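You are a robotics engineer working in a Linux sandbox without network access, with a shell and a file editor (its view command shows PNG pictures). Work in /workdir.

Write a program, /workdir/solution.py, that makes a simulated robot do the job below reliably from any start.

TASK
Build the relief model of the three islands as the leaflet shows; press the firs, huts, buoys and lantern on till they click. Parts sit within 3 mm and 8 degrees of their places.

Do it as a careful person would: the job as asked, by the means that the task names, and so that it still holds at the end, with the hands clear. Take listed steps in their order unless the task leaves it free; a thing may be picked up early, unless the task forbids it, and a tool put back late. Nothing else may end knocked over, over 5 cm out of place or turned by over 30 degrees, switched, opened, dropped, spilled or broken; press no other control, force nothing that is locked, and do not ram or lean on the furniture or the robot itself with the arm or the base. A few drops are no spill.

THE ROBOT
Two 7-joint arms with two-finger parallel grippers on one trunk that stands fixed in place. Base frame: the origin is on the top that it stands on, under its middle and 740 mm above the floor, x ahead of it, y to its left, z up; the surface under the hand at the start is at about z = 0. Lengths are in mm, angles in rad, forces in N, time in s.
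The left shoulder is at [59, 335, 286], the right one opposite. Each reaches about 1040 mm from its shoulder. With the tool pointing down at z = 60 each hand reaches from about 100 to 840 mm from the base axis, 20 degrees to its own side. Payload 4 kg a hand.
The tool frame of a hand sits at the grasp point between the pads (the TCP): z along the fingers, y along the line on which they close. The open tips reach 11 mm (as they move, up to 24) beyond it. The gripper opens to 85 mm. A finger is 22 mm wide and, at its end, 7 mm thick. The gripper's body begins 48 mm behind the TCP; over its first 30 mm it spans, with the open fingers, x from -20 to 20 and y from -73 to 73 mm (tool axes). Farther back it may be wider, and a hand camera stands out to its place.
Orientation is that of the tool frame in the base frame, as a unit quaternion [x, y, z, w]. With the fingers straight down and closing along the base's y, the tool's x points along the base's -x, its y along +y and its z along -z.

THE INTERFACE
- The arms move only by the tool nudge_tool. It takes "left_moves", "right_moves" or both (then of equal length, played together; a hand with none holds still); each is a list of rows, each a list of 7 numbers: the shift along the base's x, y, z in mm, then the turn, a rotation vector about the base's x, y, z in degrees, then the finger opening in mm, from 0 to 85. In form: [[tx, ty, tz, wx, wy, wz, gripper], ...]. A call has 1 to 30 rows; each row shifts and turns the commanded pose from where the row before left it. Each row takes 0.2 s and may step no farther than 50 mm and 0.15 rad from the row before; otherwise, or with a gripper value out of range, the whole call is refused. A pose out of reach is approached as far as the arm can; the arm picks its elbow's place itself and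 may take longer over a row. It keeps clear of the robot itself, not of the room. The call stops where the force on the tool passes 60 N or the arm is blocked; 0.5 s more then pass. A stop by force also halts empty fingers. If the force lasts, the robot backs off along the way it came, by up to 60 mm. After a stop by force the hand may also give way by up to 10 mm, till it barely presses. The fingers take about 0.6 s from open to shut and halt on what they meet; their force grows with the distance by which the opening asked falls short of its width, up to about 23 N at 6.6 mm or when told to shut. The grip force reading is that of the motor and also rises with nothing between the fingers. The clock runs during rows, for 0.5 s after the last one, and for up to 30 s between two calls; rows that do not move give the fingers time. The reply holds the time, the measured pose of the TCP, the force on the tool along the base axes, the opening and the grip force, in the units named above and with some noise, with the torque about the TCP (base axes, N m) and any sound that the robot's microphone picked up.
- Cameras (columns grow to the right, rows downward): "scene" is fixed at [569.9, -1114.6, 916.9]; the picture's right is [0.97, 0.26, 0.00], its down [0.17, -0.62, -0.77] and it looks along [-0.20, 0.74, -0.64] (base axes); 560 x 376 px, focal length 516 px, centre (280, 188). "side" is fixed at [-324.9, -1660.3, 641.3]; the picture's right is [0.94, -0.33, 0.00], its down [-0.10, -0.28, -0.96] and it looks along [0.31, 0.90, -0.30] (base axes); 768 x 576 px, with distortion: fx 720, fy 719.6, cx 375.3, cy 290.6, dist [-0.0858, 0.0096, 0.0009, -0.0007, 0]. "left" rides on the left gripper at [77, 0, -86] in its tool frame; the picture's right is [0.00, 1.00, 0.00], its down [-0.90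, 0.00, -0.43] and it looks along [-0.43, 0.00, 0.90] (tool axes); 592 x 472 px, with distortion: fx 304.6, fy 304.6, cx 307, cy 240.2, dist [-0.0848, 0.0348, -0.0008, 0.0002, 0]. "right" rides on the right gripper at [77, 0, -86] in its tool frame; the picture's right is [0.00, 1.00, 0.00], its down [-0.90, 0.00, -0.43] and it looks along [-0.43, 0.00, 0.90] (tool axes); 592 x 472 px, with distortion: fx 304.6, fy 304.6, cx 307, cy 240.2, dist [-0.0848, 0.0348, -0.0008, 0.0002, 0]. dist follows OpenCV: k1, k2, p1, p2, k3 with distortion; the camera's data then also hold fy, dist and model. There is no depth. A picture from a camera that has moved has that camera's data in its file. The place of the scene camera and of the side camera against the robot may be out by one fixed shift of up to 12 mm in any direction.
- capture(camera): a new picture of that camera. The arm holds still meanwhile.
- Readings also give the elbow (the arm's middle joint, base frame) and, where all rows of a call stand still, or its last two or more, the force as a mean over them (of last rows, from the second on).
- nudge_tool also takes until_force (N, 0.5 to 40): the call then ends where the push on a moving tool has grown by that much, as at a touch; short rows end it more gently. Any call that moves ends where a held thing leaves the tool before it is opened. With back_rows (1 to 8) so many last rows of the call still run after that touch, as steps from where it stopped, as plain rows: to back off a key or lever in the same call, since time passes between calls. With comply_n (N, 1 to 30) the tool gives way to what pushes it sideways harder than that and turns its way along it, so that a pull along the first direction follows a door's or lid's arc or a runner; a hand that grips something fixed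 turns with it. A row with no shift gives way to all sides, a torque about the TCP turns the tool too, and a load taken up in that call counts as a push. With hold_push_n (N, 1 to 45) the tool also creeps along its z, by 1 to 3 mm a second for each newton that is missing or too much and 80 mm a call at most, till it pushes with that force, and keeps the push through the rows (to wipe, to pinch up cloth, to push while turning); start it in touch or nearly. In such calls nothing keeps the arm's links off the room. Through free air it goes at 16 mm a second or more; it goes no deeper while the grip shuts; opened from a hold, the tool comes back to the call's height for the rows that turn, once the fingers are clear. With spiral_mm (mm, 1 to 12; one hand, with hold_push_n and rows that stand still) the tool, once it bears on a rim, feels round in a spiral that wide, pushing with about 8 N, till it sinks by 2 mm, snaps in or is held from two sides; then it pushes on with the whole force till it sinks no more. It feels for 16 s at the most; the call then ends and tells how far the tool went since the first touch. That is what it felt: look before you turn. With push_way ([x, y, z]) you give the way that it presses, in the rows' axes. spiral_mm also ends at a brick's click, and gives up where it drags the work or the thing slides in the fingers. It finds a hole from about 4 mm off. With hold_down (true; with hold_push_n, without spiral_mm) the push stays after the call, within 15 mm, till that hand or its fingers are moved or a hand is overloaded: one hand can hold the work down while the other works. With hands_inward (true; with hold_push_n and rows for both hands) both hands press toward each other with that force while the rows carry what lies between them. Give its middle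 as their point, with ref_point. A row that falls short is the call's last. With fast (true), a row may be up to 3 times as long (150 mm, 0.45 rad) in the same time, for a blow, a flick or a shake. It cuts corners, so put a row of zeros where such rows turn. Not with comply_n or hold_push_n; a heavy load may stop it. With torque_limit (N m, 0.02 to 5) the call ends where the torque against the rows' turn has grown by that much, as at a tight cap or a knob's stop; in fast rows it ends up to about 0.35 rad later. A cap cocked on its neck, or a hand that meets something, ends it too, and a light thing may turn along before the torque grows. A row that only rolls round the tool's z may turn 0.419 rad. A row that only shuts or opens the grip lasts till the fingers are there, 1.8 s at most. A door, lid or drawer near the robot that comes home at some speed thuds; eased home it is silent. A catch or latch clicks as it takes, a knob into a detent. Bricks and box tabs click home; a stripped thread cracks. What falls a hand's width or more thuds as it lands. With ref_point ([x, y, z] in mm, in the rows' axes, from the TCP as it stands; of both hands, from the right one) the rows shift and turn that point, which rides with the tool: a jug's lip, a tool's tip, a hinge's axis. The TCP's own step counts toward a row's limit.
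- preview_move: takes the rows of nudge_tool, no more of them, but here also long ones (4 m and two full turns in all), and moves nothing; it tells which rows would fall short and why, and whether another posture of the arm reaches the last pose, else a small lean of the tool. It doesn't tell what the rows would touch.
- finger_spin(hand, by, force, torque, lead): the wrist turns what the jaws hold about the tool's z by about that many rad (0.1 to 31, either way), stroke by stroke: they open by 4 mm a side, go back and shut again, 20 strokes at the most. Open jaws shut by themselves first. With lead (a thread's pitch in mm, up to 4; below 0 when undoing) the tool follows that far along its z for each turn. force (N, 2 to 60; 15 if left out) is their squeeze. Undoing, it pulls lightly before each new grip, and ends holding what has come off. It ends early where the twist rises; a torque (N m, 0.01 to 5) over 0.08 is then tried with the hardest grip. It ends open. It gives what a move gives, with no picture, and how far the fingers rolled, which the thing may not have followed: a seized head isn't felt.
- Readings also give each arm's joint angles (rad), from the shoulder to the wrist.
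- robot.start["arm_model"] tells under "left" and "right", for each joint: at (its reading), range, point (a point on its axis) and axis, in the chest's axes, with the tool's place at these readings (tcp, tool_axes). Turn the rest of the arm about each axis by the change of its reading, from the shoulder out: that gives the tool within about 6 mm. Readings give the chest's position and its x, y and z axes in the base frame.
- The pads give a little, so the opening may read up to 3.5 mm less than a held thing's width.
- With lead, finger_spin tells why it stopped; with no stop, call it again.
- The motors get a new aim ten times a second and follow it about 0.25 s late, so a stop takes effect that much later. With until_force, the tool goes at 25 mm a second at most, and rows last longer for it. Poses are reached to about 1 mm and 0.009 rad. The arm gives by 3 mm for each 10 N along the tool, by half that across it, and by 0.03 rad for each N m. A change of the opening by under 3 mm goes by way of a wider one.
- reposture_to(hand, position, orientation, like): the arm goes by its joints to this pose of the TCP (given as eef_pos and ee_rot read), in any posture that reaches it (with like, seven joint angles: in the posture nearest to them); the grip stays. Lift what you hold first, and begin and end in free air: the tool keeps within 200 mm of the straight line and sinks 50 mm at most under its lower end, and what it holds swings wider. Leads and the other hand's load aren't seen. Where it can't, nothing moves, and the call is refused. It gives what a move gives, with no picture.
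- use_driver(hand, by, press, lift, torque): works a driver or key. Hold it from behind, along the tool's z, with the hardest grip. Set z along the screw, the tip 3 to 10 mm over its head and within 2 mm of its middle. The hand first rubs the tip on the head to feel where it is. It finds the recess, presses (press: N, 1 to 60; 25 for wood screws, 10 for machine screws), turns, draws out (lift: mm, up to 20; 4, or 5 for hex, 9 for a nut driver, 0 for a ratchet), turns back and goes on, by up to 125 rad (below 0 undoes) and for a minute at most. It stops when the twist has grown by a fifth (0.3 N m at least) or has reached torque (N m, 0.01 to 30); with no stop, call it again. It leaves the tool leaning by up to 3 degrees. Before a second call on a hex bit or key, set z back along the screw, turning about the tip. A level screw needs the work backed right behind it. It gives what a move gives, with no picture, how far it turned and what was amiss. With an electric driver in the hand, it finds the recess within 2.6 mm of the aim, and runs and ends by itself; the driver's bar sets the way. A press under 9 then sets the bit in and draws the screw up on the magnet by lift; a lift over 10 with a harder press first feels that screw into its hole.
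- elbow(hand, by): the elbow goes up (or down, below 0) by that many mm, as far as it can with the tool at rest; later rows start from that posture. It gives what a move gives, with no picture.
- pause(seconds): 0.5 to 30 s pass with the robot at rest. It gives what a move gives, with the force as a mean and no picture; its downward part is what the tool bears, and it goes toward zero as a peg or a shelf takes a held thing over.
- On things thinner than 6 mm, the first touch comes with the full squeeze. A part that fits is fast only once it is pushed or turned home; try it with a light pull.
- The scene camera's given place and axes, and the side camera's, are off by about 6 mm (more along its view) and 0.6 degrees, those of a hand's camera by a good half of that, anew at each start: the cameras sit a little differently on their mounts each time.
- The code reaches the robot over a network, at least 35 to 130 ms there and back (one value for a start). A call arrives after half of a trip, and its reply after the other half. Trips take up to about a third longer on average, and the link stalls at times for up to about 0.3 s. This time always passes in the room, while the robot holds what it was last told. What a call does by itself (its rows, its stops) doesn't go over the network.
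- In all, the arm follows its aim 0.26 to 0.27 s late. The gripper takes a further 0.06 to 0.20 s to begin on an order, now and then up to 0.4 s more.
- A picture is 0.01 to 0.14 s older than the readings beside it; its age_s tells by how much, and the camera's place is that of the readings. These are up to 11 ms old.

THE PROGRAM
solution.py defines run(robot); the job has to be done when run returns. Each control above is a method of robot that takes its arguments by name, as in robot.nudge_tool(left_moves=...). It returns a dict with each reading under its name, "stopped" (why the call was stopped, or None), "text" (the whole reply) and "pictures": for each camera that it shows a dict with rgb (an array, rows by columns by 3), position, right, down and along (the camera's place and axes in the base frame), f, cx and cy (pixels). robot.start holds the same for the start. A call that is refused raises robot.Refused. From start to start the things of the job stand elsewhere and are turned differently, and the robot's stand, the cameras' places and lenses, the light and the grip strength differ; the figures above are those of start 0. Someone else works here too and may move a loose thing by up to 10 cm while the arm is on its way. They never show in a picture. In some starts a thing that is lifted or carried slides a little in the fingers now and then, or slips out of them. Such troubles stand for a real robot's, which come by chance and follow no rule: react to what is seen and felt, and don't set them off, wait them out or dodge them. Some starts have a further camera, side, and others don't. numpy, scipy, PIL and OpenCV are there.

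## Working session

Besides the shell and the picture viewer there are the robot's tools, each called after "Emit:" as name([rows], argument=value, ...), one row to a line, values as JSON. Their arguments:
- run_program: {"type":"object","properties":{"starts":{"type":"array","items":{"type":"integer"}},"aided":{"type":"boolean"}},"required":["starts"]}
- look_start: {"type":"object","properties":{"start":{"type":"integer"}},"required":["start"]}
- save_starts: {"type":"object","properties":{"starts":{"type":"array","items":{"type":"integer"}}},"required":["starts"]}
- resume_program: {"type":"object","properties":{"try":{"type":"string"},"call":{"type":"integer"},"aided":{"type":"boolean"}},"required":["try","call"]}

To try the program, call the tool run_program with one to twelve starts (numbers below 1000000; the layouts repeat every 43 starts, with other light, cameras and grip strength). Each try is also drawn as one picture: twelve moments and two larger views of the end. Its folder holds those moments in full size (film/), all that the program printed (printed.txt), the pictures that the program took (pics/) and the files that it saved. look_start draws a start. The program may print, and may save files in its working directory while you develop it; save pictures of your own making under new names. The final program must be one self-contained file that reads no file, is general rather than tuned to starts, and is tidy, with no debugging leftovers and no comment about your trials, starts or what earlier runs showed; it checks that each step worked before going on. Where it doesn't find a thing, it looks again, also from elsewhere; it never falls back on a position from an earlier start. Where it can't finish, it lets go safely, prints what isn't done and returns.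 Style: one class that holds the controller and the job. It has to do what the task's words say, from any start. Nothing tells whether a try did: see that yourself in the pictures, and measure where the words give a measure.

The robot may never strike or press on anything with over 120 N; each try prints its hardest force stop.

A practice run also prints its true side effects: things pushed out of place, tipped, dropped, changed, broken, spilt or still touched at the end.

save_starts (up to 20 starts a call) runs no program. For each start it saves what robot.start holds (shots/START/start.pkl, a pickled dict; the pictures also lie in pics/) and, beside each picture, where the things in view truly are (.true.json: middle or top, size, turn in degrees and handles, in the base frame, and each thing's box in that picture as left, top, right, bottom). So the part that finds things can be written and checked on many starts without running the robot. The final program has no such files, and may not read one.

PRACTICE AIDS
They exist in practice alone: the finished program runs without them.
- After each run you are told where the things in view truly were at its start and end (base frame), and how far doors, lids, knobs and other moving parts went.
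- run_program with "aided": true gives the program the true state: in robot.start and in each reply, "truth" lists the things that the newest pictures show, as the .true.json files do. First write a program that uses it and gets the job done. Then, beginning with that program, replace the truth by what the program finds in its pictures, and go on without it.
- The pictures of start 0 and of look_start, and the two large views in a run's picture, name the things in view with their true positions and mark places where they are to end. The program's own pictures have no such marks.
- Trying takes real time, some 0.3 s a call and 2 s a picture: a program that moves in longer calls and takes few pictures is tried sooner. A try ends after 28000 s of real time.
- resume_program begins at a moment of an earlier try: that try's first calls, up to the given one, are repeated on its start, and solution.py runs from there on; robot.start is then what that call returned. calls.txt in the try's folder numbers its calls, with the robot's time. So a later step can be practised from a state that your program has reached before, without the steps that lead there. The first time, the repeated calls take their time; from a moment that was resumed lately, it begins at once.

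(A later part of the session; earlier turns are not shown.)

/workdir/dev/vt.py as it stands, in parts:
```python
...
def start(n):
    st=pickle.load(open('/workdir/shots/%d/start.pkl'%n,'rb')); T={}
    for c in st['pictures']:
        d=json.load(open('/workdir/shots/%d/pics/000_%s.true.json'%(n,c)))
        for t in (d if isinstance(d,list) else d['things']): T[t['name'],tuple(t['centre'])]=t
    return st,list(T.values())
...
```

```bash
cd /workdir; cat src/e_arm.py; cat dev/vt.py; cat dev/lib1.py; cat solution.py
```

```text
# ---------------------------------------------------------------- arm and gripper

PAD_HALF = 11.0
DOWNWARD = np.diag([-1.0, 1.0, -1.0])
CAMERA_IN_TOOL = frame((76.64, 0, -86.2), turn=spin((0, -0.4437, 0)) @ spin((0, 0, np.pi / 2)))


def finger_tip(width):
    """How far the finger tips reach beyond the TCP at this opening."""
    return np.sqrt(57.15 ** 2 - (width / 2 - 5.4) ** 2) - 32.6


def slab(low, high, profile):
    return np.array([(x, y, z) for x in (low, high) for y, z in profile], float)


def gripper_solids(width):
    """The corners of convex solids that make up the half of the hand with y above 0."""
    half, tip = width / 2, finger_tip(width)
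    swing = 0.588 - np.arcsin((half - 5.4) / 57.15)
    knuckle_y, knuckle_z = 30.6 + 31.8 * np.cos(swing), -83.1 + 31.8 * np.sin(swing)
    return [
        slab(-PAD_HALF, PAD_HALF, [(half, tip), (half + 7, tip), (half + 15, tip - 30),
                                   (half + 22, tip - 42), (half, tip - 42)]),
        slab(-19, 19, [(half + 2, tip - 39), (half + 12, tip - 39), (half + 30, tip - 46),
                       (knuckle_y + 7, knuckle_z + 2), (knuckle_y + 4, knuckle_z - 9), (8, -80)]),
        slab(-20, 20, [(0, -50), (30, -50), (45, -90), (0, -90)]),
        slab(-55, 40, [(0, -78), (25, -78), (42, -95), (42, -300), (0, -300)]),
        slab(40, 99, [(0, -77), (17, -77), (17, -125), (0, -125)]),
        slab(20, 77, [(0, -128), (48, -128), (48, -165), (0, -165)]),
    ]


def bounding_planes(solids):
    planes = [np.unique(ConvexHull(corners).equations.round(4), axis=0) for corners in solids]
    count = max(map(len, planes))
    return np.array([np.resize(rows, (count, 4)) for rows in planes], np.float32)


def gap_to(planes, pose, points):
    """The least distance from the points to solids at the pose that are mirrored in y."""
    if not len(points):
        return np.inf
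    local = np.ones((4, len(points)), np.float32)
    local[:3] = apply(inverse(pose), points).T
    local[1] = np.abs(local[1])
    return float((planes @ local).max(1).min())


def make_arm(model, chest):
    axes = unit(np.array(model['axis'], float))
    cross = np.array([np.cross(np.eye(3), axis) for axis in axes])
    turn = Rotation.from_matrix(np.array(model['tool_axes']).T).as_matrix()
    return Record(zero=np.array(model['at']), limits=np.array(model['range']), axes=axes,
                  cross=cross, points=np.array(model['point']) + chest,
                  tool=frame(np.array(model['tcp']) + chest, turn=turn))


def forward(arm, joints):
    """For rows of joint angles: the tool's pose, and a point and the axis of each joint."""
    turns = np.atleast_2d(joints) - arm.zero
    pose = np.tile(np.eye(4), (len(turns), 1, 1))
    points, axes = [], []
    for point, axis, cross, angle in zip(arm.points, arm.axes, arm.cross, turns.T):
        points.append(pose[:, :3, :3] @ point + pose[:, :3, 3])
        axes.append(pose[:, :3, :3] @ axis)
        link = np.tile(np.eye(4), (len(turns), 1, 1))
        link[:, :3, :3] += (np.sin(angle)[:, None, None] * cross
                            + (1 - np.cos(angle))[:, None, None] * (cross @ cross))
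        link[:, :3, 3] = point - link[:, :3, :3] @ point
        pose = pose @ link
    return pose @ arm.tool, np.stack(points, 1), np.stack(axes, 1)


def solve_joints(arm, poses, start=None):
    """Joint angles, elbow up, for each of the tool poses, and whether they reach it."""
    poses = np.array(poses)
    joints = planar_guess(arm, poses) if start is None else np.tile(start, (len(poses), 1))
    low, high = (arm.limits + np.outer([0.1, 0.1, 0.1, 0.06, 0.1, 0.12, 0.2], [1, -1])).T
    low[3] = 0.25
    ease = np.array([1, 1, 0.6, 1, 0.8, 1, 1])
    for _ in range(25):
        joints = np.clip(joints, low, high)
        reached, points, axes = forward(arm, joints)
        error = np.c_[(poses[:, :3, 3] - reached[:, :3, 3]) / 300,
                      spin_vector(poses[:, :3, :3] @ reached[:, :3, :3].transpose(0, 2, 1))]
        solved = np.abs(error).max(1) < 1e-3
        if solved.all():
            break
        slope = np.concatenate([np.cross(axes, reached[:, None, :3, 3] - points) / 300, axes], 2)
        slope *= ease[:, None]
        normal = slope.transpose(0, 2, 1) @ slope + 1e-3 * np.eye(6)
        step = (slope @ np.linalg.solve(normal, error[..., None]))[..., 0] * ease
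        joints = joints + step / np.maximum(np.abs(step).max(1, keepdims=True) / 0.4, 1)
    return joints, solved


def planar_guess(arm, poses):
    """Joint angles that keep the arm in the upright plane through its wrist."""
    upper, fore, hand = np.linalg.norm(np.diff([*arm.points[1::2], arm.tool[:3, 3]], axis=0), axis=1)
    wrist = poses[:, :3, 3] - hand * poses[:, :3, 2] - (*arm.points[0, :2], arm.points[1, 2])
    span, out = np.linalg.norm(wrist, axis=1), np.hypot(wrist[:, 0], wrist[:, 1])
    joints = np.zeros((len(poses), 7))
    joints[:, 0] = np.arctan2(wrist[:, 1], wrist[:, 0]) * np.sign(arm.axes[0, 2])
    joints[:, 3] = np.arccos(np.clip((span ** 2 - upper ** 2 - fore ** 2) / (2 * upper * fore), -1, 1))
    joints[:, 1] = np.arctan2(out, wrist[:, 2]) - np.arctan2(fore * np.sin(joints[:, 3]),
                                                             upper + fore * np.cos(joints[:, 3]))
    lean = np.arctan2((poses[:, :2, 2] * wrist[:, :2]).sum(1) / out, poses[:, 2, 2])
    joints[:, 5] = lean % (2 * np.pi) - joints[:, 1] - joints[:, 3]
    reached, _, axes = forward(arm, joints)
    have, want = reached[:, :3, 0], poses[:, :3, 0]
    joints[:, 6] = np.arctan2((np.cross(have, want) * axes[:, 6]).sum(1), (have * want).sum(1))
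    return joints


def arm_balls(arm, joints):
    """Centres along the arm's links, from its foot to its wrist; each stands for a ball."""
    tool, points, _ = forward(arm, joints)
    foot = points[:, 0] * (1, 1, 0)
    shoulder = foot + points[:, 1] * UP
    flange = tool[:, :3, 3] - 110 * tool[:, :3, 2]
    links = ((foot, shoulder, 8), (shoulder, points[:, 3], 9), (points[:, 3], points[:, 5], 7),
             (points[:, 5], flange, 5))
    return np.concatenate([np.linspace(a, b, count + 1, axis=1)[:, 1:] for a, b, count in links], 1)


def hide_fingers(view, tool, width):
    for corners in gripper_solids(width)[:3]:
        for side in (1, -1):
            pixels = project(view, apply(tool, corners * (1, side, 1)))
            cv2.fillConvexPoly(view.hidden, cv2.convexHull(pixels.round().astype(np.int32)), 1)

import sys,time; sys.path.insert(0,'/workdir/dev')
from cam import grid,save,pickle
from sol import *
np.set_printoptions(precision=2,suppress=True,linewidth=170)
NOM=frame((76.64,0,-86.2),turn=Rotation.from_matrix(np.array([[0,1,0],[-.9032,0,-.4293],[-.4293,0,.9032]]).T).as_matrix())
MOUNT=NOM@frame((2.568,-.6,-2.387),turn=spin(np.array([.677,6.02,.333])*1e-3))
def mv(p):
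    g=table_gain(p['rgb']); return make_view(p,np.ones(3) if g is None else g)
def shot(s):
    v=mv(s['pic']); h=s['hand']
    v.tool=frame(s['read'][h+'_eef_pos'],turn=(v.pose@inverse(NOM))[:3,:3]); v.pose=v.tool@MOUNT; v.width=s['read'][h+'_width']; return v
def overlay(v,shape,pose,size=None,zoom=4,hidden=None,text='',out=None):
    c=project(v,apply(pose,shape.middle)); uv=project(v,apply(pose,shape.vertices))
    size=size or int(np.abs(uv-c).max()+8); zoom=(out or 300)/(2*size)
    A=np.array([[zoom,0,-(c[0]-size)*zoom],[0,zoom,-(c[1]-size)*zoom]])
    im=cv2.warpAffine(np.clip(v.image,0,255).astype(np.uint8),A,(out or 300,)*2,flags=cv2.INTER_CUBIC)
    e=visible_edges(v,shape,pose,v.hidden if hidden is None else hidden,True)
    if len(e.points)>0:
        trace_edges(v,e,2)
        for p,f,w in zip(e.pixels,e.found,e.weights):
            cv2.circle(im,tuple(((A@np.r_[p,1])*16).astype(int)),14,(0,255,255) if w>.5 and np.linalg.norm(p-f)<.9 else (255,0,255),-1,cv2.LINE_AA,4)
    cv2.putText(im,text,(3,14),0,.45,(255,255,255),1); return im

import json
def start(n):
    st=pickle.load(open('/workdir/shots/%d/start.pkl'%n,'rb')); T={}
    for c in st['pictures']:
        d=json.load(open('/workdir/shots/%d/pics/000_%s.true.json'%(n,c)))
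        for t in (d if isinstance(d,list) else d['things']): T[t['name'],tuple(t['centre'])]=t
    return st,list(T.values())
def kindof(n):
    n=n.replace(' layer','').replace('model ','').replace('lighthouse ','')
    for k in ('hut','lantern'):
        if k in n: return k
    return n
def sview(st,h):
    v=mv(st['pictures'][h])
    if h in('left','right'): hide_fingers(v,v.pose@inverse(CAMERA_IN_TOOL),85)
    return v
import numpy as np, time, os, pickle
from scipy.spatial.transform import Rotation as Rot
np.set_printoptions(precision=2,suppress=True,linewidth=170)
DOWN=np.array([[-1,0,0],[0,1,0],[0,0,-1.]])
def ori(yaw=0,pitch=0):
    return Rot.from_euler('z',yaw,degrees=True).as_matrix()@Rot.from_euler('y',-pitch,degrees=True).as_matrix()@DOWN
def rv(R): return Rot.from_matrix(R).as_rotvec()
def fk(m,q):
    R=np.eye(3);t=np.array([0,0,285.8]); pts=[];axs=[]
    for i in range(7):
        p=np.array(m['point'][i]);a=np.array(m['axis'][i]);a=a/np.linalg.norm(a)
        pts.append(R@p+t);axs.append(R@a)
        Ri=Rot.from_rotvec(a*(q[i]-m['at'][i])).as_matrix()
        t=t+R@(p-Ri@p);R=R@Ri
    return R@np.array(m['tcp'])+t,R@np.array(m['tool_axes']).T,np.array(pts),np.array(axs)
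def ik(m,h,p,R):
    best=None; lo,hi=np.array(m['range']).T
    sg=1 if h=='left' else -1
    d=np.array(p[:2])-[60,330*sg]; az=np.arctan2(d[1],d[0])
    for q7 in (-2,0,2):
        q=np.array([-sg*az,.5,0,1.6,0,1.1,q7])
        for it in range(60):
            P,RR,pts,ax=fk(m,q); e=np.r_[(p-P)/300,rv(R@RR.T)]
            J=np.vstack([np.cross(ax,P-pts).T/300,ax.T])
            Ji=J.T@np.linalg.inv(J@J.T+1e-4*np.eye(6))
            dq=Ji@e+(np.eye(7)-Ji@J)@np.array([0,0,-.3*q[2],0,-.3*q[4],0,0])*(it<45)
            q=np.clip(q+dq*min(1,.5/np.abs(dq).max()),lo+.1,hi-.1)
        if np.abs(e).max()<1e-3:
            c=q[2]**2+q[4]**2+.05*q[6]**2
            if best is None or c<best[0]: best=(c,q)
    return None if best is None else best[1]
class A:
    def __init__(s,robot):
        s.r=robot; s.last=robot.start; s.m=robot.start['arm_model']; s.p={};s.R={}; s.shots=[]
        for h in('left','right'): s.p[h],s.R[h]=s.pose(h)
        s.g={h:85 for h in('left','right')}
    def pose(s,h): return np.array(s.last[h+'_eef_pos'],float),Rot.from_quat(s.last[h+'_ee_rot']).as_matrix()
    def rep(s,h,tag=''):
        P,R=s.pose(h); L=s.last
        print(tag,h[0],'%.1f'%L['clock'],'at',P,'err',P-s.p[h],rv(R@s.R[h].T)*1000,'F',L.get(h+'_mean force',L[h+'_ft_force']),'M',L[h+'_moment'],'w',L[h+'_width'],L[h+'_grip_force'],L['stopped'] or '',*[l for l in L['text'].split('\n') if not l.startswith(('left_','right_','chest','clock','left joints','right joints'))])
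    def go(s,h,p=None,R=None,g=None,step=45,hold=0,quiet=False,**kw):
        p=s.p[h] if p is None else np.array(p,float); R=s.R[h] if R is None else R
        g=s.g[h] if g is None else g
        d=p-s.p[h]; w=rv(R@s.R[h].T)
        n=int(max(1,np.ceil(np.linalg.norm(d)/step),np.ceil(np.linalg.norm(w)/0.14)))
        rows=[list(d/n)+list(np.degrees(w/n))+[g]]*n+[[0]*6+[g]]*hold
        while rows:
            s.last=s.r.nudge_tool(**{h+'_moves':[[float(v) for v in r] for r in rows[:30]]},**kw); rows=rows[30:]
        s.p[h]=p;s.R[h]=R;s.g[h]=g
        if not quiet: s.rep(h)
        return s.last
    def jump(s,h,p,R):
        p=np.array(p,float); q=ik(s.m[h],h,p,R)
        if q is None: print('no ik',p); return False
        t=time.time(); c=s.last['clock']
        try: s.last=s.r.reposture_to(hand=h,position=p.tolist(),orientation=Rot.from_matrix(R).as_quat().tolist(),like=q.tolist())
        except s.r.Refused as e: print('REFUSED',p,e); return False
        s.p[h]=p;s.R[h]=R
        s.rep(h,'jump %.1fs real %.1f dq %.2f'%(s.last['clock']-c,time.time()-t,np.abs(q-s.last[h+'_joint angles']).max())); return True
    def snap(s,h,tag=''):
        r=s.r.capture(camera=h); pic=r['pictures'][h]; s.shots.append(dict(pic=pic,hand=h,tag=tag,read={k:v for k,v in s.last.items() if k not in('pictures','truth')},truth=r.get('truth'))); return pic
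    def dump(s): pickle.dump(s.shots,open('shots.pkl','wb'))
import sys
sys.path.insert(0,'/workdir/dev')
from lib1 import *
O=pickle.load(open('/workdir/dev/outl.pkl','rb'))
def r2(a): a=np.radians(a); return np.array([[np.cos(a),-np.sin(a)],[np.sin(a),np.cos(a)]])
def run(robot):
    a=A(robot)
    a.go('left',[62,620,350],quiet=True)
    h='right'
    B=lambda p: np.array([295,-132])+r2(-91)@np.array(p)
    def tip(w): return 11+np.sqrt(57.15**2-(w/2-5.4)**2)-43.5
    def sync(): a.p[h]=a.pose(h)[0]
    def touch(z,f=5,step=4):
        p=a.p[h].copy(); p[2]=z
        a.go(h,p,step=step,until_force=f)
        if a.last['stopped']: sync()
    # touch table with closed fingers
    a.jump(h,[380,-560,60],ori(90)); a.go(h,g=0,hold=3); touch(15); a.go(h,hold=3); a.go(h,[380,-560,80],g=52,hold=3); touch(10); a.go(h,hold=3);a.go(h,[380,-560,120])
    def layer(n,c,th,dest,dth,z0,flip,off=(0,0)):
        o=O[n]; bc=(o.min(0)+o.max(0))/2; org=np.array(c)-r2(th)@bc; w=np.ptp(o[:,1])
        g=org+r2(th)@np.array([0,bc[1]]); z=tip(w)+2
        a.go(h,g=w+16,quiet=True)
        a.jump(h,[*g,100],ori(th+flip)); a.snap(h,'hover '+n)
        a.go(h,[*g,z+20],quiet=True); touch(z); a.snap(h,'down '+n)
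        a.go(h,g=0,hold=2); a.snap(h,'grip '+n)
        a.go(h,[*g,140]); a.snap(h,'lift '+n)
        d=B(dest)+r2(dth-91)@np.array([0,bc[1]])+off
        a.jump(h,[*d,z+49+40],ori(dth-91+flip)); a.snap(h,'over40 '+n)
        a.go(h,[*d,z+49+5],step=8); a.snap(h,'over5 '+n)
        touch(z+z0-3,6)
        if a.p[h][2]>z+z0+5:
            a.snap(h,'stuck '+n)
            a.go(h,hold=4,hold_push_n=10,spiral_mm=4); sync()
            touch(z+z0-3,8)
        a.go(h,hold=3); a.snap(h,'seat '+n)
        a.go(h,g=w+14,hold=2)
        a.go(h,[*d,150]); a.snap(h,'done '+n)
    oc=(np.array([-86.97,-47.21])+[-47.32,-52.82])/2
    layer('ovasan',(456,53),-84,oc,-8,18,180)
    layer('ovamea',(446,-487),-140,oc,-8,29,180,(2,1.5))
    def small(n,c,w,dest,top,z0,yaw,yaw2):
        z=tip(w)+2
        a.go(h,g=w+16,quiet=True)
        a.jump(h,[*c,100],ori(yaw)); a.snap(h,'hover '+n)
        a.go(h,[*c,z+25],quiet=True); touch(z); a.snap(h,'down '+n)
        a.go(h,g=0,hold=2); a.snap(h,'grip '+n)
        a.go(h,[*c,160]); a.snap(h,'lift '+n)
        d=B(dest)
        a.jump(h,[*d,z+top+40],ori(yaw2)); a.snap(h,'over40 '+n)
        a.go(h,[*d,z+top+5],step=8); a.snap(h,'over5 '+n)
        touch(z+z0-3,3); a.go(h,hold=3); a.snap(h,'touch '+n)
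        for i in range(9):
            a.go(h,a.p[h]-[0,0,1.5],hold=3)
            if a.last['right_mean force'][2]>30: break
        a.snap(h,'seat '+n)
        a.go(h,g=w+14,hold=2)
        a.go(h,[*d,150]); a.snap(h,'done '+n)
    small('rbuoy',(200.6,-554),15.6,(35.96,-17.7),27,18,120,180)
    small('hut',(520,-374),25,(-86.97,-47.21),49,40,100,180)
    a.dump()
```

View /workdir/start0/pics/000_scene.png

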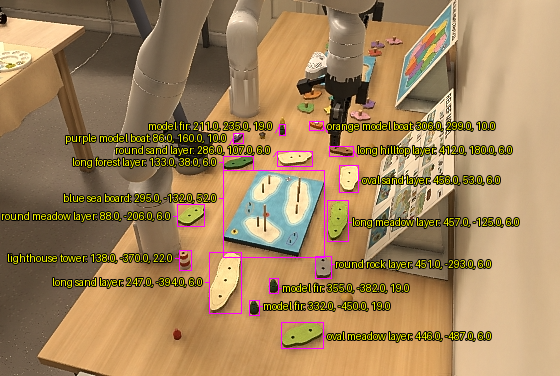

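View /workdir/start0/pics/000_right.png

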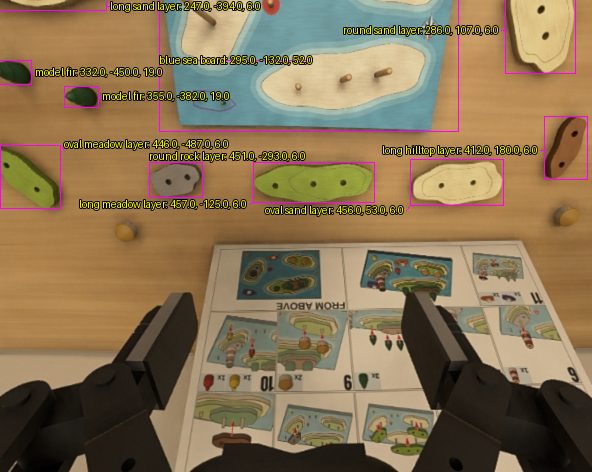

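```bash
cd /workdir; cat src/outlines.txt; cat dev/cam.py | head -60; python3 -c "
import json
d=json.load(open('shots/0/pics/000_scene.true.json'))
for t in (d if isinstance(d,list) else d['things']): print(t)
"; cat runs/008_start0/printed.txt | cut -c1-230 | head -60
```

```text
OUTLINES = {
    'long sand': [
        (-68.6, -7.6), (-67.6, -11.7), (-64.0, -15.5), (-49.3, -23.0), (-40.5, -25.5),
        (-25.6, -26.9), (8.4, -23.9), (48.2, -27.7), (58.3, -27.3), (64.0, -26.2), (95.1, -14.2),
        (100.1, -11.4), (102.2, -8.5), (102.5, -5.4), (100.3, -0.1), (96.4, 4.6), (87.7, 11.3),
        (79.3, 15.3), (54.9, 20.2), (37.8, 26.0), (26.8, 27.7), (9.9, 27.7), (-1.7, 26.2),
        (-22.5, 21.4), (-47.1, 19.3), (-55.2, 16.8), (-58.2, 15.0), (-60.2, 12.7), (-67.9, -4.1)],
    'long meadow': [
        (-54.3, -7.1), (-53.4, -9.7), (-51.5, -11.9), (-35.7, -20.1), (-30.6, -19.8),
        (-26.0, -21.6), (-15.5, -22.1), (2.5, -20.7), (5.4, -19.7), (17.2, -19.6), (24.2, -21.2),
        (45.1, -23.7), (56.3, -22.2), (84.4, -11.3), (88.2, -9.0), (89.7, -4.7), (87.2, 0.3),
        (84.1, 4.1), (77.7, 9.1), (70.5, 12.7), (51.0, 16.6), (31.9, 22.6), (14.0, 23.2),
        (3.3, 22.1), (-15.5, 17.9), (-34.6, 16.0), (-42.4, 14.0), (-45.3, 12.0), (-46.9, 10.0),
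        (-49.8, 2.3), (-53.3, -2.7)],
    'long forest': [
        (-45.3, -6.5), (-44.4, -8.8), (-40.2, -12.6), (-33.9, -16.6), (-28.9, -18.1),
        (-21.6, -18.7), (-3.6, -16.8), (17.9, -19.7), (26.7, -18.5), (34.8, -13.5), (42.8, -10.2),
        (45.9, -7.8), (46.8, -4.8), (45.7, -0.4), (43.9, 2.9), (39.1, 7.9), (33.6, 11.4),
        (21.9, 13.8), (12.2, 18.9), (1.4, 19.5), (-8.2, 18.9), (-17.8, 15.5), (-24.0, 14.1),
        (-27.6, 14.5), (-34.0, 13.4), (-38.2, 11.8), (-40.3, 9.8), (-44.6, -2.7)],
    'long hilltop': [
        (35.9, -3.8), (33.3, 2.2), (27.7, 7.1), (1.7, 15.3), (-5.0, 14.9), (-17.2, 11.5),
        (-25.7, 10.9), (-29.3, 9.7), (-32.1, 7.7), (-35.7, -3.1), (-35.5, -6.4), (-33.8, -8.5),
        (-29.2, -11.7), (-25.0, -13.8), (-21.7, -14.4), (-11.4, -14.0), (-8.8, -12.9),
        (0.5, -13.1), (13.5, -15.4), (18.4, -14.4), (32.7, -7.3), (35.0, -5.9)],
    'round sand': [
        (-48.4, 3.3), (-47.9, -5.6), (-45.5, -12.8), (-42.9, -15.5), (-39.9, -17.2),
        (-11.7, -27.4), (3.7, -27.8), (23.2, -23.8), (43.2, -22.2), (49.0, -19.9), (51.5, -15.9),
        (49.3, -6.3), (49.9, 6.1), (45.0, 17.2), (41.5, 21.8), (36.7, 24.3), (30.7, 25.7),
        (-12.6, 27.9), (-19.4, 27.2), (-25.8, 24.2), (-32.1, 14.8), (-45.1, 8.8)],
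    'round meadow': [
        (-37.4, 3.7), (-36.8, -6.2), (-33.5, -12.2), (-29.3, -15.2), (-8.2, -22.8), (4.5, -23.1),
        (20.0, -19.8), (37.2, -18.2), (40.4, -16.2), (42.4, -13.3), (40.7, -4.0), (41.3, 4.4),
        (37.8, 13.2), (35.2, 17.5), (27.1, 21.5), (-1.4, 23.0), (-12.8, 23.4), (-19.8, 20.0),
        (-24.4, 12.7), (-35.0, 7.2)],
    'round rock': [
        (-27.3, 1.0), (-25.8, -8.4), (-24.2, -10.6), (-8.7, -17.3), (-2.6, -18.6), (3.3, -18.6),
        (19.3, -15.3), (28.2, -15.0), (33.1, -13.2), (34.3, -10.8), (33.0, -4.7), (33.6, 2.7),
        (32.6, 6.0), (29.3, 13.9), (24.3, 16.9), (-3.0, 18.8), (-10.0, 18.0), (-13.7, 15.6),
        (-17.0, 9.9), (-25.5, 5.2)],
    'oval sand': [
        (-56.5, 6.7), (-56.4, 0.0), (-54.6, -4.7), (-47.9, -12.3), (-43.8, -20.5), (-40.5, -22.8),
        (-34.1, -24.6), (-8.5, -23.7), (14.1, -26.0), (23.5, -25.0), (49.0, -13.1), (52.6, -10.0),
        (54.6, -5.2), (54.9, 3.2), (53.9, 7.6), (52.6, 10.5), (50.0, 13.1), (43.6, 15.9),
        (24.8, 18.1), (12.8, 24.3), (4.4, 26.0), (-5.5, 25.6), (-45.7, 22.1), (-51.0, 19.5),
        (-53.4, 17.0), (-55.2, 13.4)],
    'oval meadow': [
        (-43.3, 7.8), (-43.7, 1.1), (-41.7, -3.8), (-36.7, -9.1), (-33.7, -16.2), (-28.0, -18.8),
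        (-7.4, -18.1), (10.9, -19.8), (18.1, -19.4), (21.3, -18.3), (39.5, -10.0), (42.8, -6.6),
        (43.8, -3.2), (43.1, 6.0), (40.3, 9.5), (33.5, 12.2), (19.9, 13.9), (10.6, 18.6),
        (3.0, 20.0), (-5.2, 19.5), (-33.2, 17.1), (-37.7, 15.8), (-40.9, 13.4)],
}
import pickle,numpy as np,cv2
from scipy.spatial.transform import Rotation as Rot
np.set_printoptions(precision=3,suppress=True,linewidth=150)
def orth(M):
    u,_,v=np.linalg.svd(M); return u@v
class Cam:
    def __init__(s,pic,corr=None):
        s.pic=pic; s.rgb=pic['rgb']; s.R=orth(np.array([pic['right'],pic['down'],pic['along']]).T); s.t=np.array(pic['position'],float)
        s.f=np.array([pic['f'],pic.get('fy',pic['f'])]); s.c=np.array([pic['cx'],pic['cy']],float); s.k=np.array(pic.get('dist',[0]*5),float)
        if corr is not None:
            s.t=s.t+s.R@corr[:3]; s.R=s.R@Rot.from_rotvec(np.array(corr[3:6])*1e-3).as_matrix()
            if len(corr)>6:
                s.f=s.f*(1+corr[6]*1e-3); s.c=s.c+corr[7:9]
            if len(corr)>9: s.k=s.k+np.array([corr[9],corr[10],0,0,0])*1e-3
    def dist(s,x,y):
        k1,k2,p1,p2,k3=s.k; r=x*x+y*y; g=1+r*(k1+r*(k2+r*k3))
        return x*g+2*p1*x*y+p2*(r+2*x*x), y*g+p1*(r+2*y*y)+2*p2*x*y
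    def proj(s,P):
        Q=(np.asarray(P,float)-s.t)@s.R; z=np.maximum(Q[...,2],1e-3)
        x,y=s.dist(np.clip(Q[...,0]/z,-3,3),np.clip(Q[...,1]/z,-3,3))
        return np.stack([x,y],-1)*s.f+s.c
    def ray(s,uv):
        d=(np.asarray(uv,float)-s.c)/s.f; x,y=d[...,0].copy(),d[...,1].copy()
        for _ in range(12):
            a,b=s.dist(x,y); x+=d[...,0]-a; y+=d[...,1]-b
        return np.stack([x,y,np.ones_like(x)],-1)@s.R.T
    def hit(s,uv,z):
        r=s.ray(uv); return s.t+r*((z-s.t[2])/r[...,2:])
    def rect(s,o,yaw,z,w,h,res,img=None):
        u=(np.arange(int(w*res))+.5)/res-w/2; v=h/2-(np.arange(int(h*res))+.5)/res
        U,V=np.meshgrid(u,v); c,n=np.cos(yaw),np.sin(yaw)
        P=np.stack([o[0]+c*U-n*V,o[1]+n*U+c*V,np.full_like(U,z)],-1)
        m=s.proj(P).astype(np.float32)
        return cv2.remap(s.rgb if img is None else img,m[...,0],m[...,1],cv2.INTER_CUBIC)
def grid(ims,n):
    ims=list(ims)
    while len(ims)%n: ims.append(np.zeros_like(ims[0]))
    return np.vstack([np.hstack(ims[i:i+n]) for i in range(0,len(ims),n)])
def save(name,im): cv2.imwrite('/workdir/view/'+name+'.png',im[...,::-1] if im.ndim==3 else im)
def samp(img,uv,inter=cv2.INTER_CUBIC):
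    uv=np.asarray(uv,np.float32); sh=uv.shape[:-1]; m=uv.reshape(sh[0],-1,2)
    return cv2.remap(img,m[...,0],m[...,1],inter).reshape(*sh,-1)
def vert(c,xy,w,z0,z1,res):
    d=np.array(xy)-c.t[:2]; d/=np.linalg.norm(d); r=np.array([d[1],-d[0]])
    u=(np.arange(int(w*res))+.5)/res-w/2; z=z1-(np.arange(int((z1-z0)*res))+.5)/res
    U,Z=np.meshgrid(u,z); return samp(c.rgb,c.proj(np.stack([xy[0]+U*r[0],xy[1]+U*r[1],Z],-1)))
{'name': 'blue sea board', 'centre': [295.0, -132.0, 52.0], 'size': [280.0, 190.0, 104.0], 'yaw': -91.0, 'tilt': 0, 'foot_top_z': [0.0, 104.0], 'box': [223, 170, 324, 257]}
{'name': 'long sand layer', 'centre': [247.0, -394.0, 6.0], 'size': [172.0, 56.0, 11.0], 'yaw': -85.0, 'tilt': 0, 'foot_top_z': [0.0, 11.0], 'box': [209, 252, 241, 313]}
{'name': 'long meadow layer', 'centre': [457.0, -125.0, 6.0], 'size': [144.0, 47.0, 11.0], 'yaw': -87.0, 'tilt': 0, 'foot_top_z': [0.0, 11.0], 'box': [327, 200, 348, 241]}
{'name': 'long forest layer', 'centre': [133.0, 38.0, 6.0], 'size': [91.0, 39.0, 11.0], 'yaw': -138.0, 'tilt': 0, 'foot_top_z': [0.0, 11.0], 'box': [223, 156, 253, 170]}
{'name': 'long hilltop layer', 'centre': [412.0, 180.0, 6.0], 'size': [71.0, 30.0, 11.0], 'yaw': -4.0, 'tilt': 0, 'foot_top_z': [0.0, 11.0], 'box': [329, 146, 353, 156]}
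{'name': 'round sand layer', 'centre': [286.0, 107.0, 6.0], 'size': [100.0, 56.0, 11.0], 'yaw': -150.0, 'tilt': 0, 'foot_top_z': [0.0, 11.0], 'box': [277, 151, 312, 166]}
{'name': 'round meadow layer', 'centre': [88.0, -206.0, 6.0], 'size': [80.0, 47.0, 11.0], 'yaw': -112.0, 'tilt': 0, 'foot_top_z': [0.0, 11.0], 'box': [177, 204, 204, 226]}
{'name': 'round rock layer', 'centre': [451.0, -293.0, 6.0], 'size': [62.0, 38.0, 11.0], 'yaw': -77.0, 'tilt': 0, 'foot_top_z': [0.0, 11.0], 'box': [315, 256, 331, 278]}
{'name': 'oval sand layer', 'centre': [456.0, 53.0, 6.0], 'size': [112.0, 52.0, 11.0], 'yaw': -84.0, 'tilt': 0, 'foot_top_z': [0.0, 11.0], 'box': [339, 165, 358, 192]}
{'name': 'oval meadow layer', 'centre': [446.0, -487.0, 6.0], 'size': [87.0, 39.0, 11.0], 'yaw': -140.0, 'tilt': 0, 'foot_top_z': [0.0, 11.0], 'box': [281, 322, 323, 348]}
{'name': 'lighthouse tower', 'centre': [138.0, -370.0, 22.0], 'size': [26.0, 26.0, 44.0], 'yaw': -104.0, 'tilt': 0, 'foot_top_z': [0.0, 44.0], 'box': [179, 250, 191, 270]}
{'name': 'orange model boat', 'centre': [306.0, 299.0, 10.0], 'size': [46.0, 18.0, 20.0], 'yaw': 165.0, 'tilt': 0, 'foot_top_z': [0.0, 20.0], 'box': [309, 121, 323, 130]}
{'name': 'purple model boat', 'centre': [86.0, 160.0, 10.0], 'size': [46.0, 18.0, 20.0], 'yaw': -105.0, 'tilt': 0, 'foot_top_z': [0.0, 20.0], 'box': [233, 133, 243, 143]}
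{'name': 'model fir', 'centre': [332.0, -450.0, 19.0], 'size': [21.0, 21.0, 38.0], 'yaw': -133.0, 'tilt': 0, 'foot_top_z': [0.0, 38.0], 'box': [249, 300, 259, 315]}
{'name': 'model fir', 'centre': [211.0, 235.0, 19.0], 'size': [21.0, 21.0, 38.0], 'yaw': -165.0, 'tilt': 0, 'foot_top_z': [0.0, 38.0], 'box': [279, 124, 285, 135]}
{'name': 'model fir', 'centre': [355.0, -382.0, 19.0], 'size': [21.0, 21.0, 38.0], 'yaw': 135.0, 'tilt': 0, 'foot_top_z': [0.0, 38.0], 'box': [269, 278, 278, 293]}
jump 10.6s real 3.9 dq 0.03 r 15.0 at [ 380.1 -560.3   60.2] err [ 0.1 -0.3  0.2] [ 2.83 -0.    0.  ] F [-0.6, 0.4, 0.0] M [0.0, -0.03, 0.0] w 85.2 0.1 
 r 17.0 at [ 380.2 -560.3   60.1] err [ 0.2 -0.3  0.1] [ 2.83 -0.    0.  ] F [-0.11, 0.09, 0.13] M [0.01, 0.0, -0.01] w 0.1 19.3 
 r 20.0 at [ 380.  -559.5   23.7] err [0.  0.5 8.7] [ 2.83 -0.    0.  ] F [0.3, 0.4, 0.4] M [0.0, -0.03, 0.03] w 0.1 19.1 stopped in row 12 (right hand): the force on the tool changed by as much as was asked; the commanded pose no
 r 21.5 at [ 380.  -559.5   23.8] err [0.  0.  0.1] [ 2.83 -0.    0.  ] F [-0.19, 0.12, 0.46] M [0.01, 0.0, 0.02] w 0.1 18.1 
 r 23.1 at [ 379.  -560.9   79.4] err [-1.  -0.9 -0.6] [-2.83  0.    0.  ] F [-0.02, 0.18, 0.79] M [-0.02, 0.01, -0.02] w 51.7 0.1 
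 r 27.1 at [ 379.8 -561.4   20.9] err [-0.2 -1.4 10.9] [-2.83  0.    0.  ] F [-0.2, 0.1, 0.8] M [0.03, -0.01, -0.05] w 51.7 0.1 stopped in row 17 (right hand): the force on the tool changed by as much as was asked; the commanded p
 r 28.5 at [ 379.8 -561.4   20.9] err [0. 0. 0.] [-2.83  0.    0.  ] F [0.05, 0.14, 0.19] M [0.0, -0.01, -0.01] w 51.7 0.1 
 r 29.8 at [ 377.7 -556.6  121.6] err [-2.3  3.4  1.6] [-4.24 -1.41  0.  ] F [0.2, 0.0, -0.5] M [0.01, -0.01, 0.02] w 51.7 0.1 
jump 4.7s real 1.8 dq 0.05 r 35.5 at [455.9  52.3 100.2] err [-0.19  0.14  0.2 ] [2.83 0.15 0.  ] F [-0.5, 0.7, 0.1] M [-0.02, 0.02, 0.01] w 68.9 0.0 
 r 38.3 at [456.1  52.2  23.1] err [0.01 0.04 0.3 ] [ 1.19  4.31 -1.49] F [0.3, 0.0, 0.2] M [0.01, 0.02, -0.01] w 68.9 0.0 
 r 40.0 at [457.2  52.5  24. ] err [1.11 0.34 1.2 ] [ 2.82  0.15 -1.49] F [-0.21, 0.1, 0.14] M [-0.02, 0.0, 0.01] w 51.5 23.3 
 r 41.4 at [454.2  54.4 141.7] err [-1.89  2.24  1.7 ] [2.83 0.15 0.  ] F [-0.3, -0.2, -0.2] M [-0.02, -0.05, 0.02] w 51.5 22.6 
jump 3.2s real 2.0 dq 0.02 r 44.6 at [246.4 -64.4 112. ] err [ 0.27 -0.41  0.2 ] [-4.12  1.74 -0.15] F [0.3, -0.5, -0.5] M [0.03, 0.01, -0.02] w 51.5 22.7 
 r 46.4 at [246.3 -64.1  76.4] err [ 0.17 -0.11 -0.4 ] [-5.42  3.26 -1.45] F [-1.1, -0.3, -0.7] M [0.03, -0.01, -0.01] w 51.5 22.1 
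 r 48.1 at [246.2 -64.2  65.3] err [ 0.07 -0.21 27.5 ] [-2.82  0.22 -7.09] F [-0.6, -0.5, -0.4] M [-0.01, 0.01, -0.02] w 51.5 21.6 stopped in row 5 (right hand): the force on the tool changed by as much as was asked; the commanded
 r 53.5 at [246.5 -64.1  40.7] err [  0.3   0.1 -24.6] [ -6.27  10.43 -27.06] F [-0.23, -0.63, 4.04] M [-0.01, -0.02, -0.02] w 51.2 22.6 stopped in row 5 (right hand): it sank and bears again, or is held from two sides; the comman
 r 54.6 at [246.5 -64.1  40.7] err [0.  0.  2.9] [ -6.27  10.43 -27.06] F [-0.5, 0.0, 0.7] M [-0.03, -0.02, -0.02] w 51.2 22.7 stopped in row 1 (right hand): the force on the tool changed by as much as was asked; the commanded pos
 r 56.0 at [246.5 -64.1  40.7] err [0. 0. 0.] [ -6.27  10.43 -24.24] F [-0.03, 0.22, 0.21] M [-0.05, 0.01, -0.03] w 51.2 22.6 
 r 57.6 at [246.5 -64.1  40.7] err [0. 0. 0.] [ -6.27  10.43 -24.24] F [-0.09, 0.14, 0.21] M [-0.01, -0.04, -0.01] w 66.4 0.0 
 r 58.8 at [247.1 -64.8 149.6] err [ 0.97 -0.81 -0.4 ] [ -3.68   7.38 -24.24] F [0.4, 0.8, 0.4] M [0.0, 0.02, -0.01] w 66.4 0.0 
jump 4.4s real 1.9 dq 0.04 r 64.4 at [ 446.1 -486.6   99.9] err [ 0.05  0.36 -0.1 ] [-3.25  3.07 -0.25] F [0.1, -0.1, -0.2] M [-0.03, 0.03, -0.01] w 55.6 0.0 
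 r 67.2 at [ 445.2 -487.    24. ] err [-0.85 -0.04 -0.78] [-3.25  3.08  2.32] F [0.4, 0.5, -0.2] M [-0.01, 0.02, 0.0] w 55.6 0.0 
 r 68.7 at [ 445.5 -487.4   24.5] err [-0.55 -0.44 -0.28] [-5.13  2.39  2.32] F [0.28, -0.17, 0.04] M [0.04, 0.03, 0.0] w 38.7 22.9 
 r 70.2 at [ 445.1 -486.8  140.1] err [-0.95  0.16  0.1 ] [-2.56  1.2   2.32] F [-0.2, -0.8, -0.5] M [0.02, 0.02, -0.01] w 38.7 22.5 
jump 4.5s real 3.6 dq 0.01 r 74.7 at [248.4 -62.2 113.9] err [0.11 0.31 0.12] [-2.38  5.86 -1.45] F [0.3, 0.5, 0.4] M [0.01, 0.03, 0.0] w 38.7 22.9 
 r 76.5 at [248.3 -63.   78.3] err [ 0.01 -0.49 -0.48] [-1.52 -1.3  -1.45] F [-0.6, -0.7, 0.4] M [0.01, 0.0, -0.03] w 38.7 22.6 
 r 77.9 at [248.8 -62.   73.9] err [ 0.51  0.51 23.12] [-0.22 -2.82 -1.45] F [0.1, -0.3, 0.9] M [0.0, 0.01, 0.03] w 38.7 22.3 stopped in row 4 (right hand): the force on the tool changed by as much as was asked; the commanded pose
 r 84.0 at [245.8 -64.7  53. ] err [ -3.   -2.7 -20.9] [-10.2   -3.45   1.37] F [-0.1, 0.11, 6.1] M [0.0, 0.0, -0.01] w 39.3 22.6 stopped in row 5 (right hand): it sank and bears again, or is held from two sides; the commanded pos
 r 84.9 at [245.8 -64.6  52.9] err [0.   0.1  2.12] [-10.2   -3.45   1.37] F [0.1, -2.5, 5.9] M [0.0, 0.03, 0.02] w 39.3 22.5 
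 r 86.3 at [245.8 -64.5  52.9] err [0.   0.2  2.12] [-10.2   -3.45   1.37] F [0.76, -2.42, 5.56] M [-0.01, 0.07, 0.03] w 39.3 22.9 
 r 88.3 at [245.7 -64.6  52.9] err [-0.1   0.1   2.12] [-10.42  -6.27   1.37] F [0.16, 0.14, -0.03] M [0.02, 0.0, 0.01] w 54.3 0.1 
 r 89.5 at [247.2 -62.6 149.9] err [-1.09 -0.09 -0.1 ] [-9.13 -7.8  -0.15] F [-0.3, -0.2, 0.7] M [-0.04, 0.02, 0.03] w 54.3 0.1 
jump 8.5s real 3.4 dq 0.04 r 99.4 at [ 200.2 -553.8  100.2] err [-0.4  0.2  0.2] [ 1.73 -1.   -4.49] F [0.3, -0.4, -0.7] M [0.0, -0.01, -0.03] w 31.2 0.0 
 r 102.6 at [ 200.9 -554.3   25.9] err [ 0.3 -0.3 -0.7] [ 1.73 -1.   -4.49] F [-0.3, -0.5, -0.4] M [0.02, 0.01, 0.0] w 31.2 0.1 
 r 104.4 at [ 201.  -554.2   25.8] err [ 0.4 -0.2 -0.8] [ 1.73 -1.   -4.49] F [0.01, -0.08, -0.03] M [0.01, 0.01, 0.01] w 15.6 22.9 
 r 105.7 at [ 201.4 -555.2  161.9] err [ 0.8 -1.2  1.9] [ 1.73 -1.   -4.49] F [-0.2, 0.1, -0.4] M [-0.04, 0.04, 0.01] w 15.6 23.1 
jump 5.3s real 4.9 dq 0.01 r 111.0 at [ 277.  -167.9   93.1] err [ 0.32 -0.25 -0.5 ] [-0. -2.  2.] F [-0.2, -0.4, 0.0] M [0.01, -0.01, -0.02] w 15.6 22.7 
 r 112.7 at [ 276.2 -167.5   58.8] err [-0.48  0.15  0.2 ] [0. 0. 2.] F [0.8, -0.7, 0.4] M [-0.01, -0.03, 0.01] w 15.6 22.9 
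 r 114.3 at [ 276.5 -166.8   49.8] err [-0.18  0.85  8.2 ] [-6. -2.  2.] F [-1.6, 1.0, 0.8] M [-0.22, -0.05, -0.02] w 15.6 22.9 stopped in row 4 (right hand): the force on the tool changed by as much as was asked; the commanded po
 r 115.8 at [ 276.6 -166.9   49.9] err [ 0.1 -0.1  0.1] [-6. -2.  2.] F [-1.53, 1.7, 0.96] M [-0.16, -0.02, -0.02] w 15.6 22.5 
 r 117.3 at [ 276.6 -166.9   49.8] err [ 0.1 -0.1  1.5] [-8. -4.  2.] F [-1.36, 1.39, 2.87] M [-0.2, -0.03, -0.03] w 15.6 23.3 
 r 118.7 at [ 276.6 -167.1   49.5] err [ 0.1 -0.3  2.7] [-10.  -4.   2.] F [-1.45, 0.93, 5.2] M [-0.41, -0.01, -0.02] w 15.6 23.2 
 r 120.2 at [ 276.6 -167.2   48.5] err [ 0.1 -0.4  3.2] [-16.  -6.   2.] F [-2.37, 2.3, 6.51] M [-0.59, -0.09, 0.01] w 15.6 22.4 
 r 121.6 at [ 276.5 -167.1   47.7] err [ 0.  -0.3  3.9] [-20.  -6.   2.] F [-2.75, 2.82, 7.58] M [-0.71, -0.08, -0.02] w 15.6 22.7 
 r 123.0 at [ 276.4 -167.2   47.1] err [-0.1 -0.4  4.8] [-24.  -6.   4.] F [-3.99, 4.17, 10.22] M [-0.87, -0.14, 0.01] w 15.6 22.4 
 r 124.4 at [ 276.4 -167.    45.8] err [-0.1 -0.2  5. ] [-28.  -8.   2.] F [-4.0, 3.91, 10.23] M [-1.08, -0.16, 0.04] w 15.6 22.8 
 r 125.8 at [ 276.4 -166.7   44.4] err [-0.1  0.1  5.1] [-34. -10.   2.] F [-4.33, 3.67, 13.44] M [-1.21, -0.21, -0.01] w 15.6 23.2 
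 r 127.3 at [ 276.4 -166.7   44.3] err [-0.1  0.1  6.5] [-34. -10.   2.] F [-3.89, 3.9, 13.21] M [-1.2, -0.17, -0.04] w 15.6 22.4 
 r 128.7 at [ 275.7 -167.8   42.6] err [-0.8 -1.   6.3] [-20. -18.  -8.] F [-3.76, 2.66, 15.0] M [-0.51, -0.25, -0.17] w 15.6 22.7  heard: snap
 r 130.9 at [ 275.7 -167.8   42.6] err [-0.8 -1.   6.3] [-20. -20. -10.] F [-0.48, 0.47, 0.23] M [-0.01, -0.05, -0.06] w 29.5 0.0  heard: pop
 r 132.1 at [ 279.7 -167.7  150.7] err [ 3.02 -0.05  0.7 ] [ 4. -2. -4.] F [-0.5, -0.4, -0.5] M [0.01, 0.02, 0.0] w 29.5 0.0 
jump 2.8s real 1.4 dq 0.03 r 136.1 at [ 519.9 -374.5   99.9] err [-0.1 -0.5 -0.1] [ 3.86  4.6  -0.38] F [0.5, 1.3, -0.6] M [0.01, 0.0, -0.02] w 41.1 0.0 
 r 139.4 at [ 518.9 -372.6   25.2] err [-1.1   1.4  -1.01] [1.04 4.35 2.43] F [-1.0, -1.1, 0.1] M [0.02, 0.01, -0.03] w 41.1 0.0 
 r 141.2 at [ 519.3 -372.6   25.7] err [-0.7   1.4  -0.51] [1.29 1.53 2.43] F [-0.07, 0.12, 0.39] M [0.01, -0.02, -0.01] w 26.0 22.6 
 r 142.5 at [ 518.9 -370.2  159.7] err [-1.1  3.8 -0.3] [1.04 4.35 2.43] F [0.0, -0.2, 0.6] M [0.02, 0.01, -0.02] w 26.0 23.2 
jump 3.7s real 2.3 dq 0.02 r 146.2 at [248.9 -43.7 115. ] err [-0.42  0.52 -0.21] [-2.  2. -2.] F [-0.4, 0.2, -1.1] M [0.03, 0.01, 0.0] w 26.0 22.6 
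 r 148.0 at [248.8 -45.6  80.1] err [-0.52 -1.38 -0.11] [-2.  2. -4.] F [-0.5, 0.0, -0.3] M [0.02, 0.01, -0.01] w 26.0 22.6 
 r 149.6 at [248.9 -45.1  72.2] err [-0.42 -0.88  8.99] [-2.  2. -4.] F [0.9, -0.5, 0.7] M [-0.02, 0.03, -0.02] w 26.0 22.9 stopped in row 4 (right hand): the force on the tool changed by as much as was asked; the commanded pose n
 r 151.0 at [249.4 -44.7  72.4] err [0.5 0.4 0.2] [-2.  2. -4.] F [-1.04, -0.31, 0.57] M [-0.01, 0.08, -0.01] w 26.0 23.0 
 r 152.6 at [249.2 -44.8  71.1] err [0.3 0.3 0.4] [-4.  2. -4.] F [-1.83, -0.8, 1.88] M [0.02, 0.06, -0.01] w 26.0 22.8 
```

```bash
cd /workdir; df -h . | tail -1; ls runs/008_start0 runs/008_start0/pics | head -30; head -20 runs/008_start0/calls.txt | cut -c1-250; python3 - <<'P'
import pickle
st=pickle.load(open('shots/0/start.pkl','rb'))
print({k:v for k,v in st.items() if k not in('pictures','text')})
print({k:v for k,v in st['pictures']['right'].items() if k!='rgb'})
S=pickle.load(open('runs/008_start0/shots.pkl','rb'))
for s in S:
    if s['read']['stopped']: print(s['tag'], s['read']['stopped'])
print(S[-2]['read']['text'])
P
```

```text
/dev/vda        252G  1.9G   80G   3% /
runs/008_start0:
calls.txt
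film
film.png
pics
printed.txt
shots.pkl
solution.py

runs/008_start0/pics:
000_left.json
000_left.png
000_right.json
000_right.png
000_scene.json
000_scene.png
000_side.json
000_side.png
016_right.json
016_right.png
019_right.json
019_right.png
021_right.json
021_right.png
024_right.json
024_right.png
026_right.json
026_right.png
028_right.json
028_right.png
1 4.4 s nudge_tool
2 15.0 s reposture_to
3 17.0 s nudge_tool
4 20.0 s nudge_tool
5 21.5 s nudge_tool
6 23.1 s nudge_tool
7 27.1 s nudge_tool
8 28.5 s nudge_tool
9 29.8 s nudge_tool
10 30.8 s nudge_tool
11 35.5 s reposture_to
12 35.6 s capture
13 36.6 s nudge_tool
14 38.3 s nudge_tool
15 38.4 s capture
16 40.0 s nudge_tool
17 40.1 s capture
18 41.4 s nudge_tool
19 41.5 s capture
20 44.6 s reposture_to
{'stopped': None, 'clock': 0.0, 'left_eef_pos': [428.9, 165.8, 341.6], 'left_ee_rot': [0.001, 1.0, 0.0, 0.0], 'left_ft_force': [0.7, 0.4, 0.2], 'left_moment': [0.02, 0.0, 0.01], 'left_width': 85.4, 'left_grip_force': 0.1, 'left_joint angles': [-0.239, 0.344, -0.927, 1.471, 0.276, 1.463, 2.452], 'left_elbow': [192.2, 370.0, 683.5], 'right_eef_pos': [438.8, -137.6, 282.8], 'right_ee_rot': [0.001, 1.0, 0.001, 0.001], 'right_ft_force': [0.2, -0.2, 0.0], 'right_moment': [0.0, -0.01, 0.02], 'right_width': 85.2, 'right_grip_force': 0.2, 'right_joint angles': [-0.007, 0.379, -0.674, 1.56, 0.243, 1.288, 2.44], 'right_elbow': [209.7, -340.4, 678.5], 'chest position': [-0.0, -0.1, 285.7], 'chest axes': [[1.0, -0.0004, 0.0], [0.0004, 1.0, 0.0], [0.0, 0.0, 1.0]], 'arm_model': {'left': {'at': [-0.23859, 0.3447, -0.92694, 1.47131, 0.27524, 1.46241, 2.45236], 'range': [[-3.05433, 3.05433], [-2.19911, 2.19911], [-3.05433, 3.05433], [0.03491, 2.53073], [-3.05433, 3.05433], [-2.04204, 2.04204], [-3.05433, 3.05433]], 'point': [[60.0, 330.0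, -128.3], [58.7, 335.2, 0.0], [126.3, 358.2, 198.0], [191.6, 370.2, 397.8], [347.7, 233.5, 376.9], [428.8, 166.3, 365.5], [428.7, 166.2, 198.0]], 'axis': [[0.0, 0.0, -1.0], [-0.2362, 0.9717, 0.0], [0.3283, 0.0798, 0.9412], [0.5896, 0.7611, -0.2702], [0.7669, -0.6326, -0.1083], [0.6363, 0.7714, 0.0], [-0.0001, 0.0001, -1.0]], 'slides': [False, False, False, False, False, False, False], 'tcp': [428.7, 166.2, 56.0], 'tool_axes': [[-1.0, 0.0005, 0.0001], [0.0005, 1.0, 0.0001], [-0.0001, 0.0001, -1.0]]}, 'right': {'at': [-0.00698, 0.37839, -0.67457, 1.55963, 0.24243, 1.28753, 2.44014], 'range': [[-3.05433, 3.05433], [-2.19911, 2.19911], [-3.05433, 3.05433], [0.03491, 2.53073], [-3.05433, 3.05433], [-2.04204, 2.04204], [-3.05433, 3.05433]], 'point': [[60.0, -330.0, -128.3], [60.0, -335.4, 0.0], [137.6, -342.3, 195.5], [211.7, -337.8, 392.5], [361.1, -203.7, 336.0], [438.7, -138.0, 306.5], [438.8, -137.7, 139.1]], 'axis': [[0.0, 0.0, 1.0], [0.007, 1.0, 0.0], [-0.3695, 0.0026, -0.9292], [-0.5748, 0.7851, 0.2308], [-0.7342, -0.6194, 0.2781], [-0.6447, 0.7644, 0.0002], [-0.001, -0.0011, 1.0]], 'slides': [False, False, False, False, False, False, False], 'tcp': [438.9, -137.5, -3.0], 'tool_axes': [[-1.0, 0.0008, -0.001], [0.0008, 1.0, 0.0011], [0.001, 0.0011, -1.0]]}}}
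{'position': array([ 361.7, -137.5,  369.7]), 'right': array([4.e-04, 1.e+00, 3.e-04]), 'down': array([ 9.018e-01, -5.000e-04,  4.323e-01]), 'along': array([ 4.323e-01,  1.000e-04, -9.018e-01]), 'f': 304.6, 'cx': 307.0, 'cy': 240.2, 'fy': 304.6, 'dist': array([-0.0848,  0.0348, -0.0008,  0.0002,  0.    ]), 'model': 'radial', 'age_s': 0.052}
stuck ovasan stopped in row 5 (right hand): the force on the tool changed by as much as was asked; the commanded pose now lies on the row's line, as far along as the tool got
stuck ovamea stopped in row 4 (right hand): the force on the tool changed by as much as was asked; the commanded pose now lies on the row's line, as far along as the tool got
clock: 164.0
left_eef_pos: [102.8, 569.9, 351.0]
left_ee_rot: [0.001, 1.0, 0.0, 0.0]
left_ft_force: [-0.8, 0.1, 0.5]
left_mean force: [0.27, 0.16, -0.26]
left_moment: [0.04, -0.02, 0.01]
left_width: 85.4
left_grip_force: 0.0
left_joint angles: [0.836, -1.012, 0.691, 1.88, 0.656, 2.051, 3.061]
left_elbow: [-174.3, 597.4, 513.3]
right_eef_pos: [248.6, -44.9, 64.3]
right_ee_rot: [1.0, -0.003, -0.001, 0.002]
right_ft_force: [-3.2, -5.1, 14.2]
right_mean force: [-3.56, -5.02, 14.1]
right_moment: [-0.02, 0.0, -0.01]
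right_width: 26.0
right_grip_force: 22.2
right_joint angles: [0.974, 0.501, -0.014, 2.175, 0.017, 0.469, -1.005]
right_elbow: [179.8, -167.0, 654.3]
right joints allow a turn about the tool's z of: [3.142, -5.236]
chest position: [-0.0, -0.1, 285.7]
chest axes: [[1.0, 0.0, 0.0001], [0.0, 1.0, 0.0], [-0.0001, 0.0, 1.0]]
```

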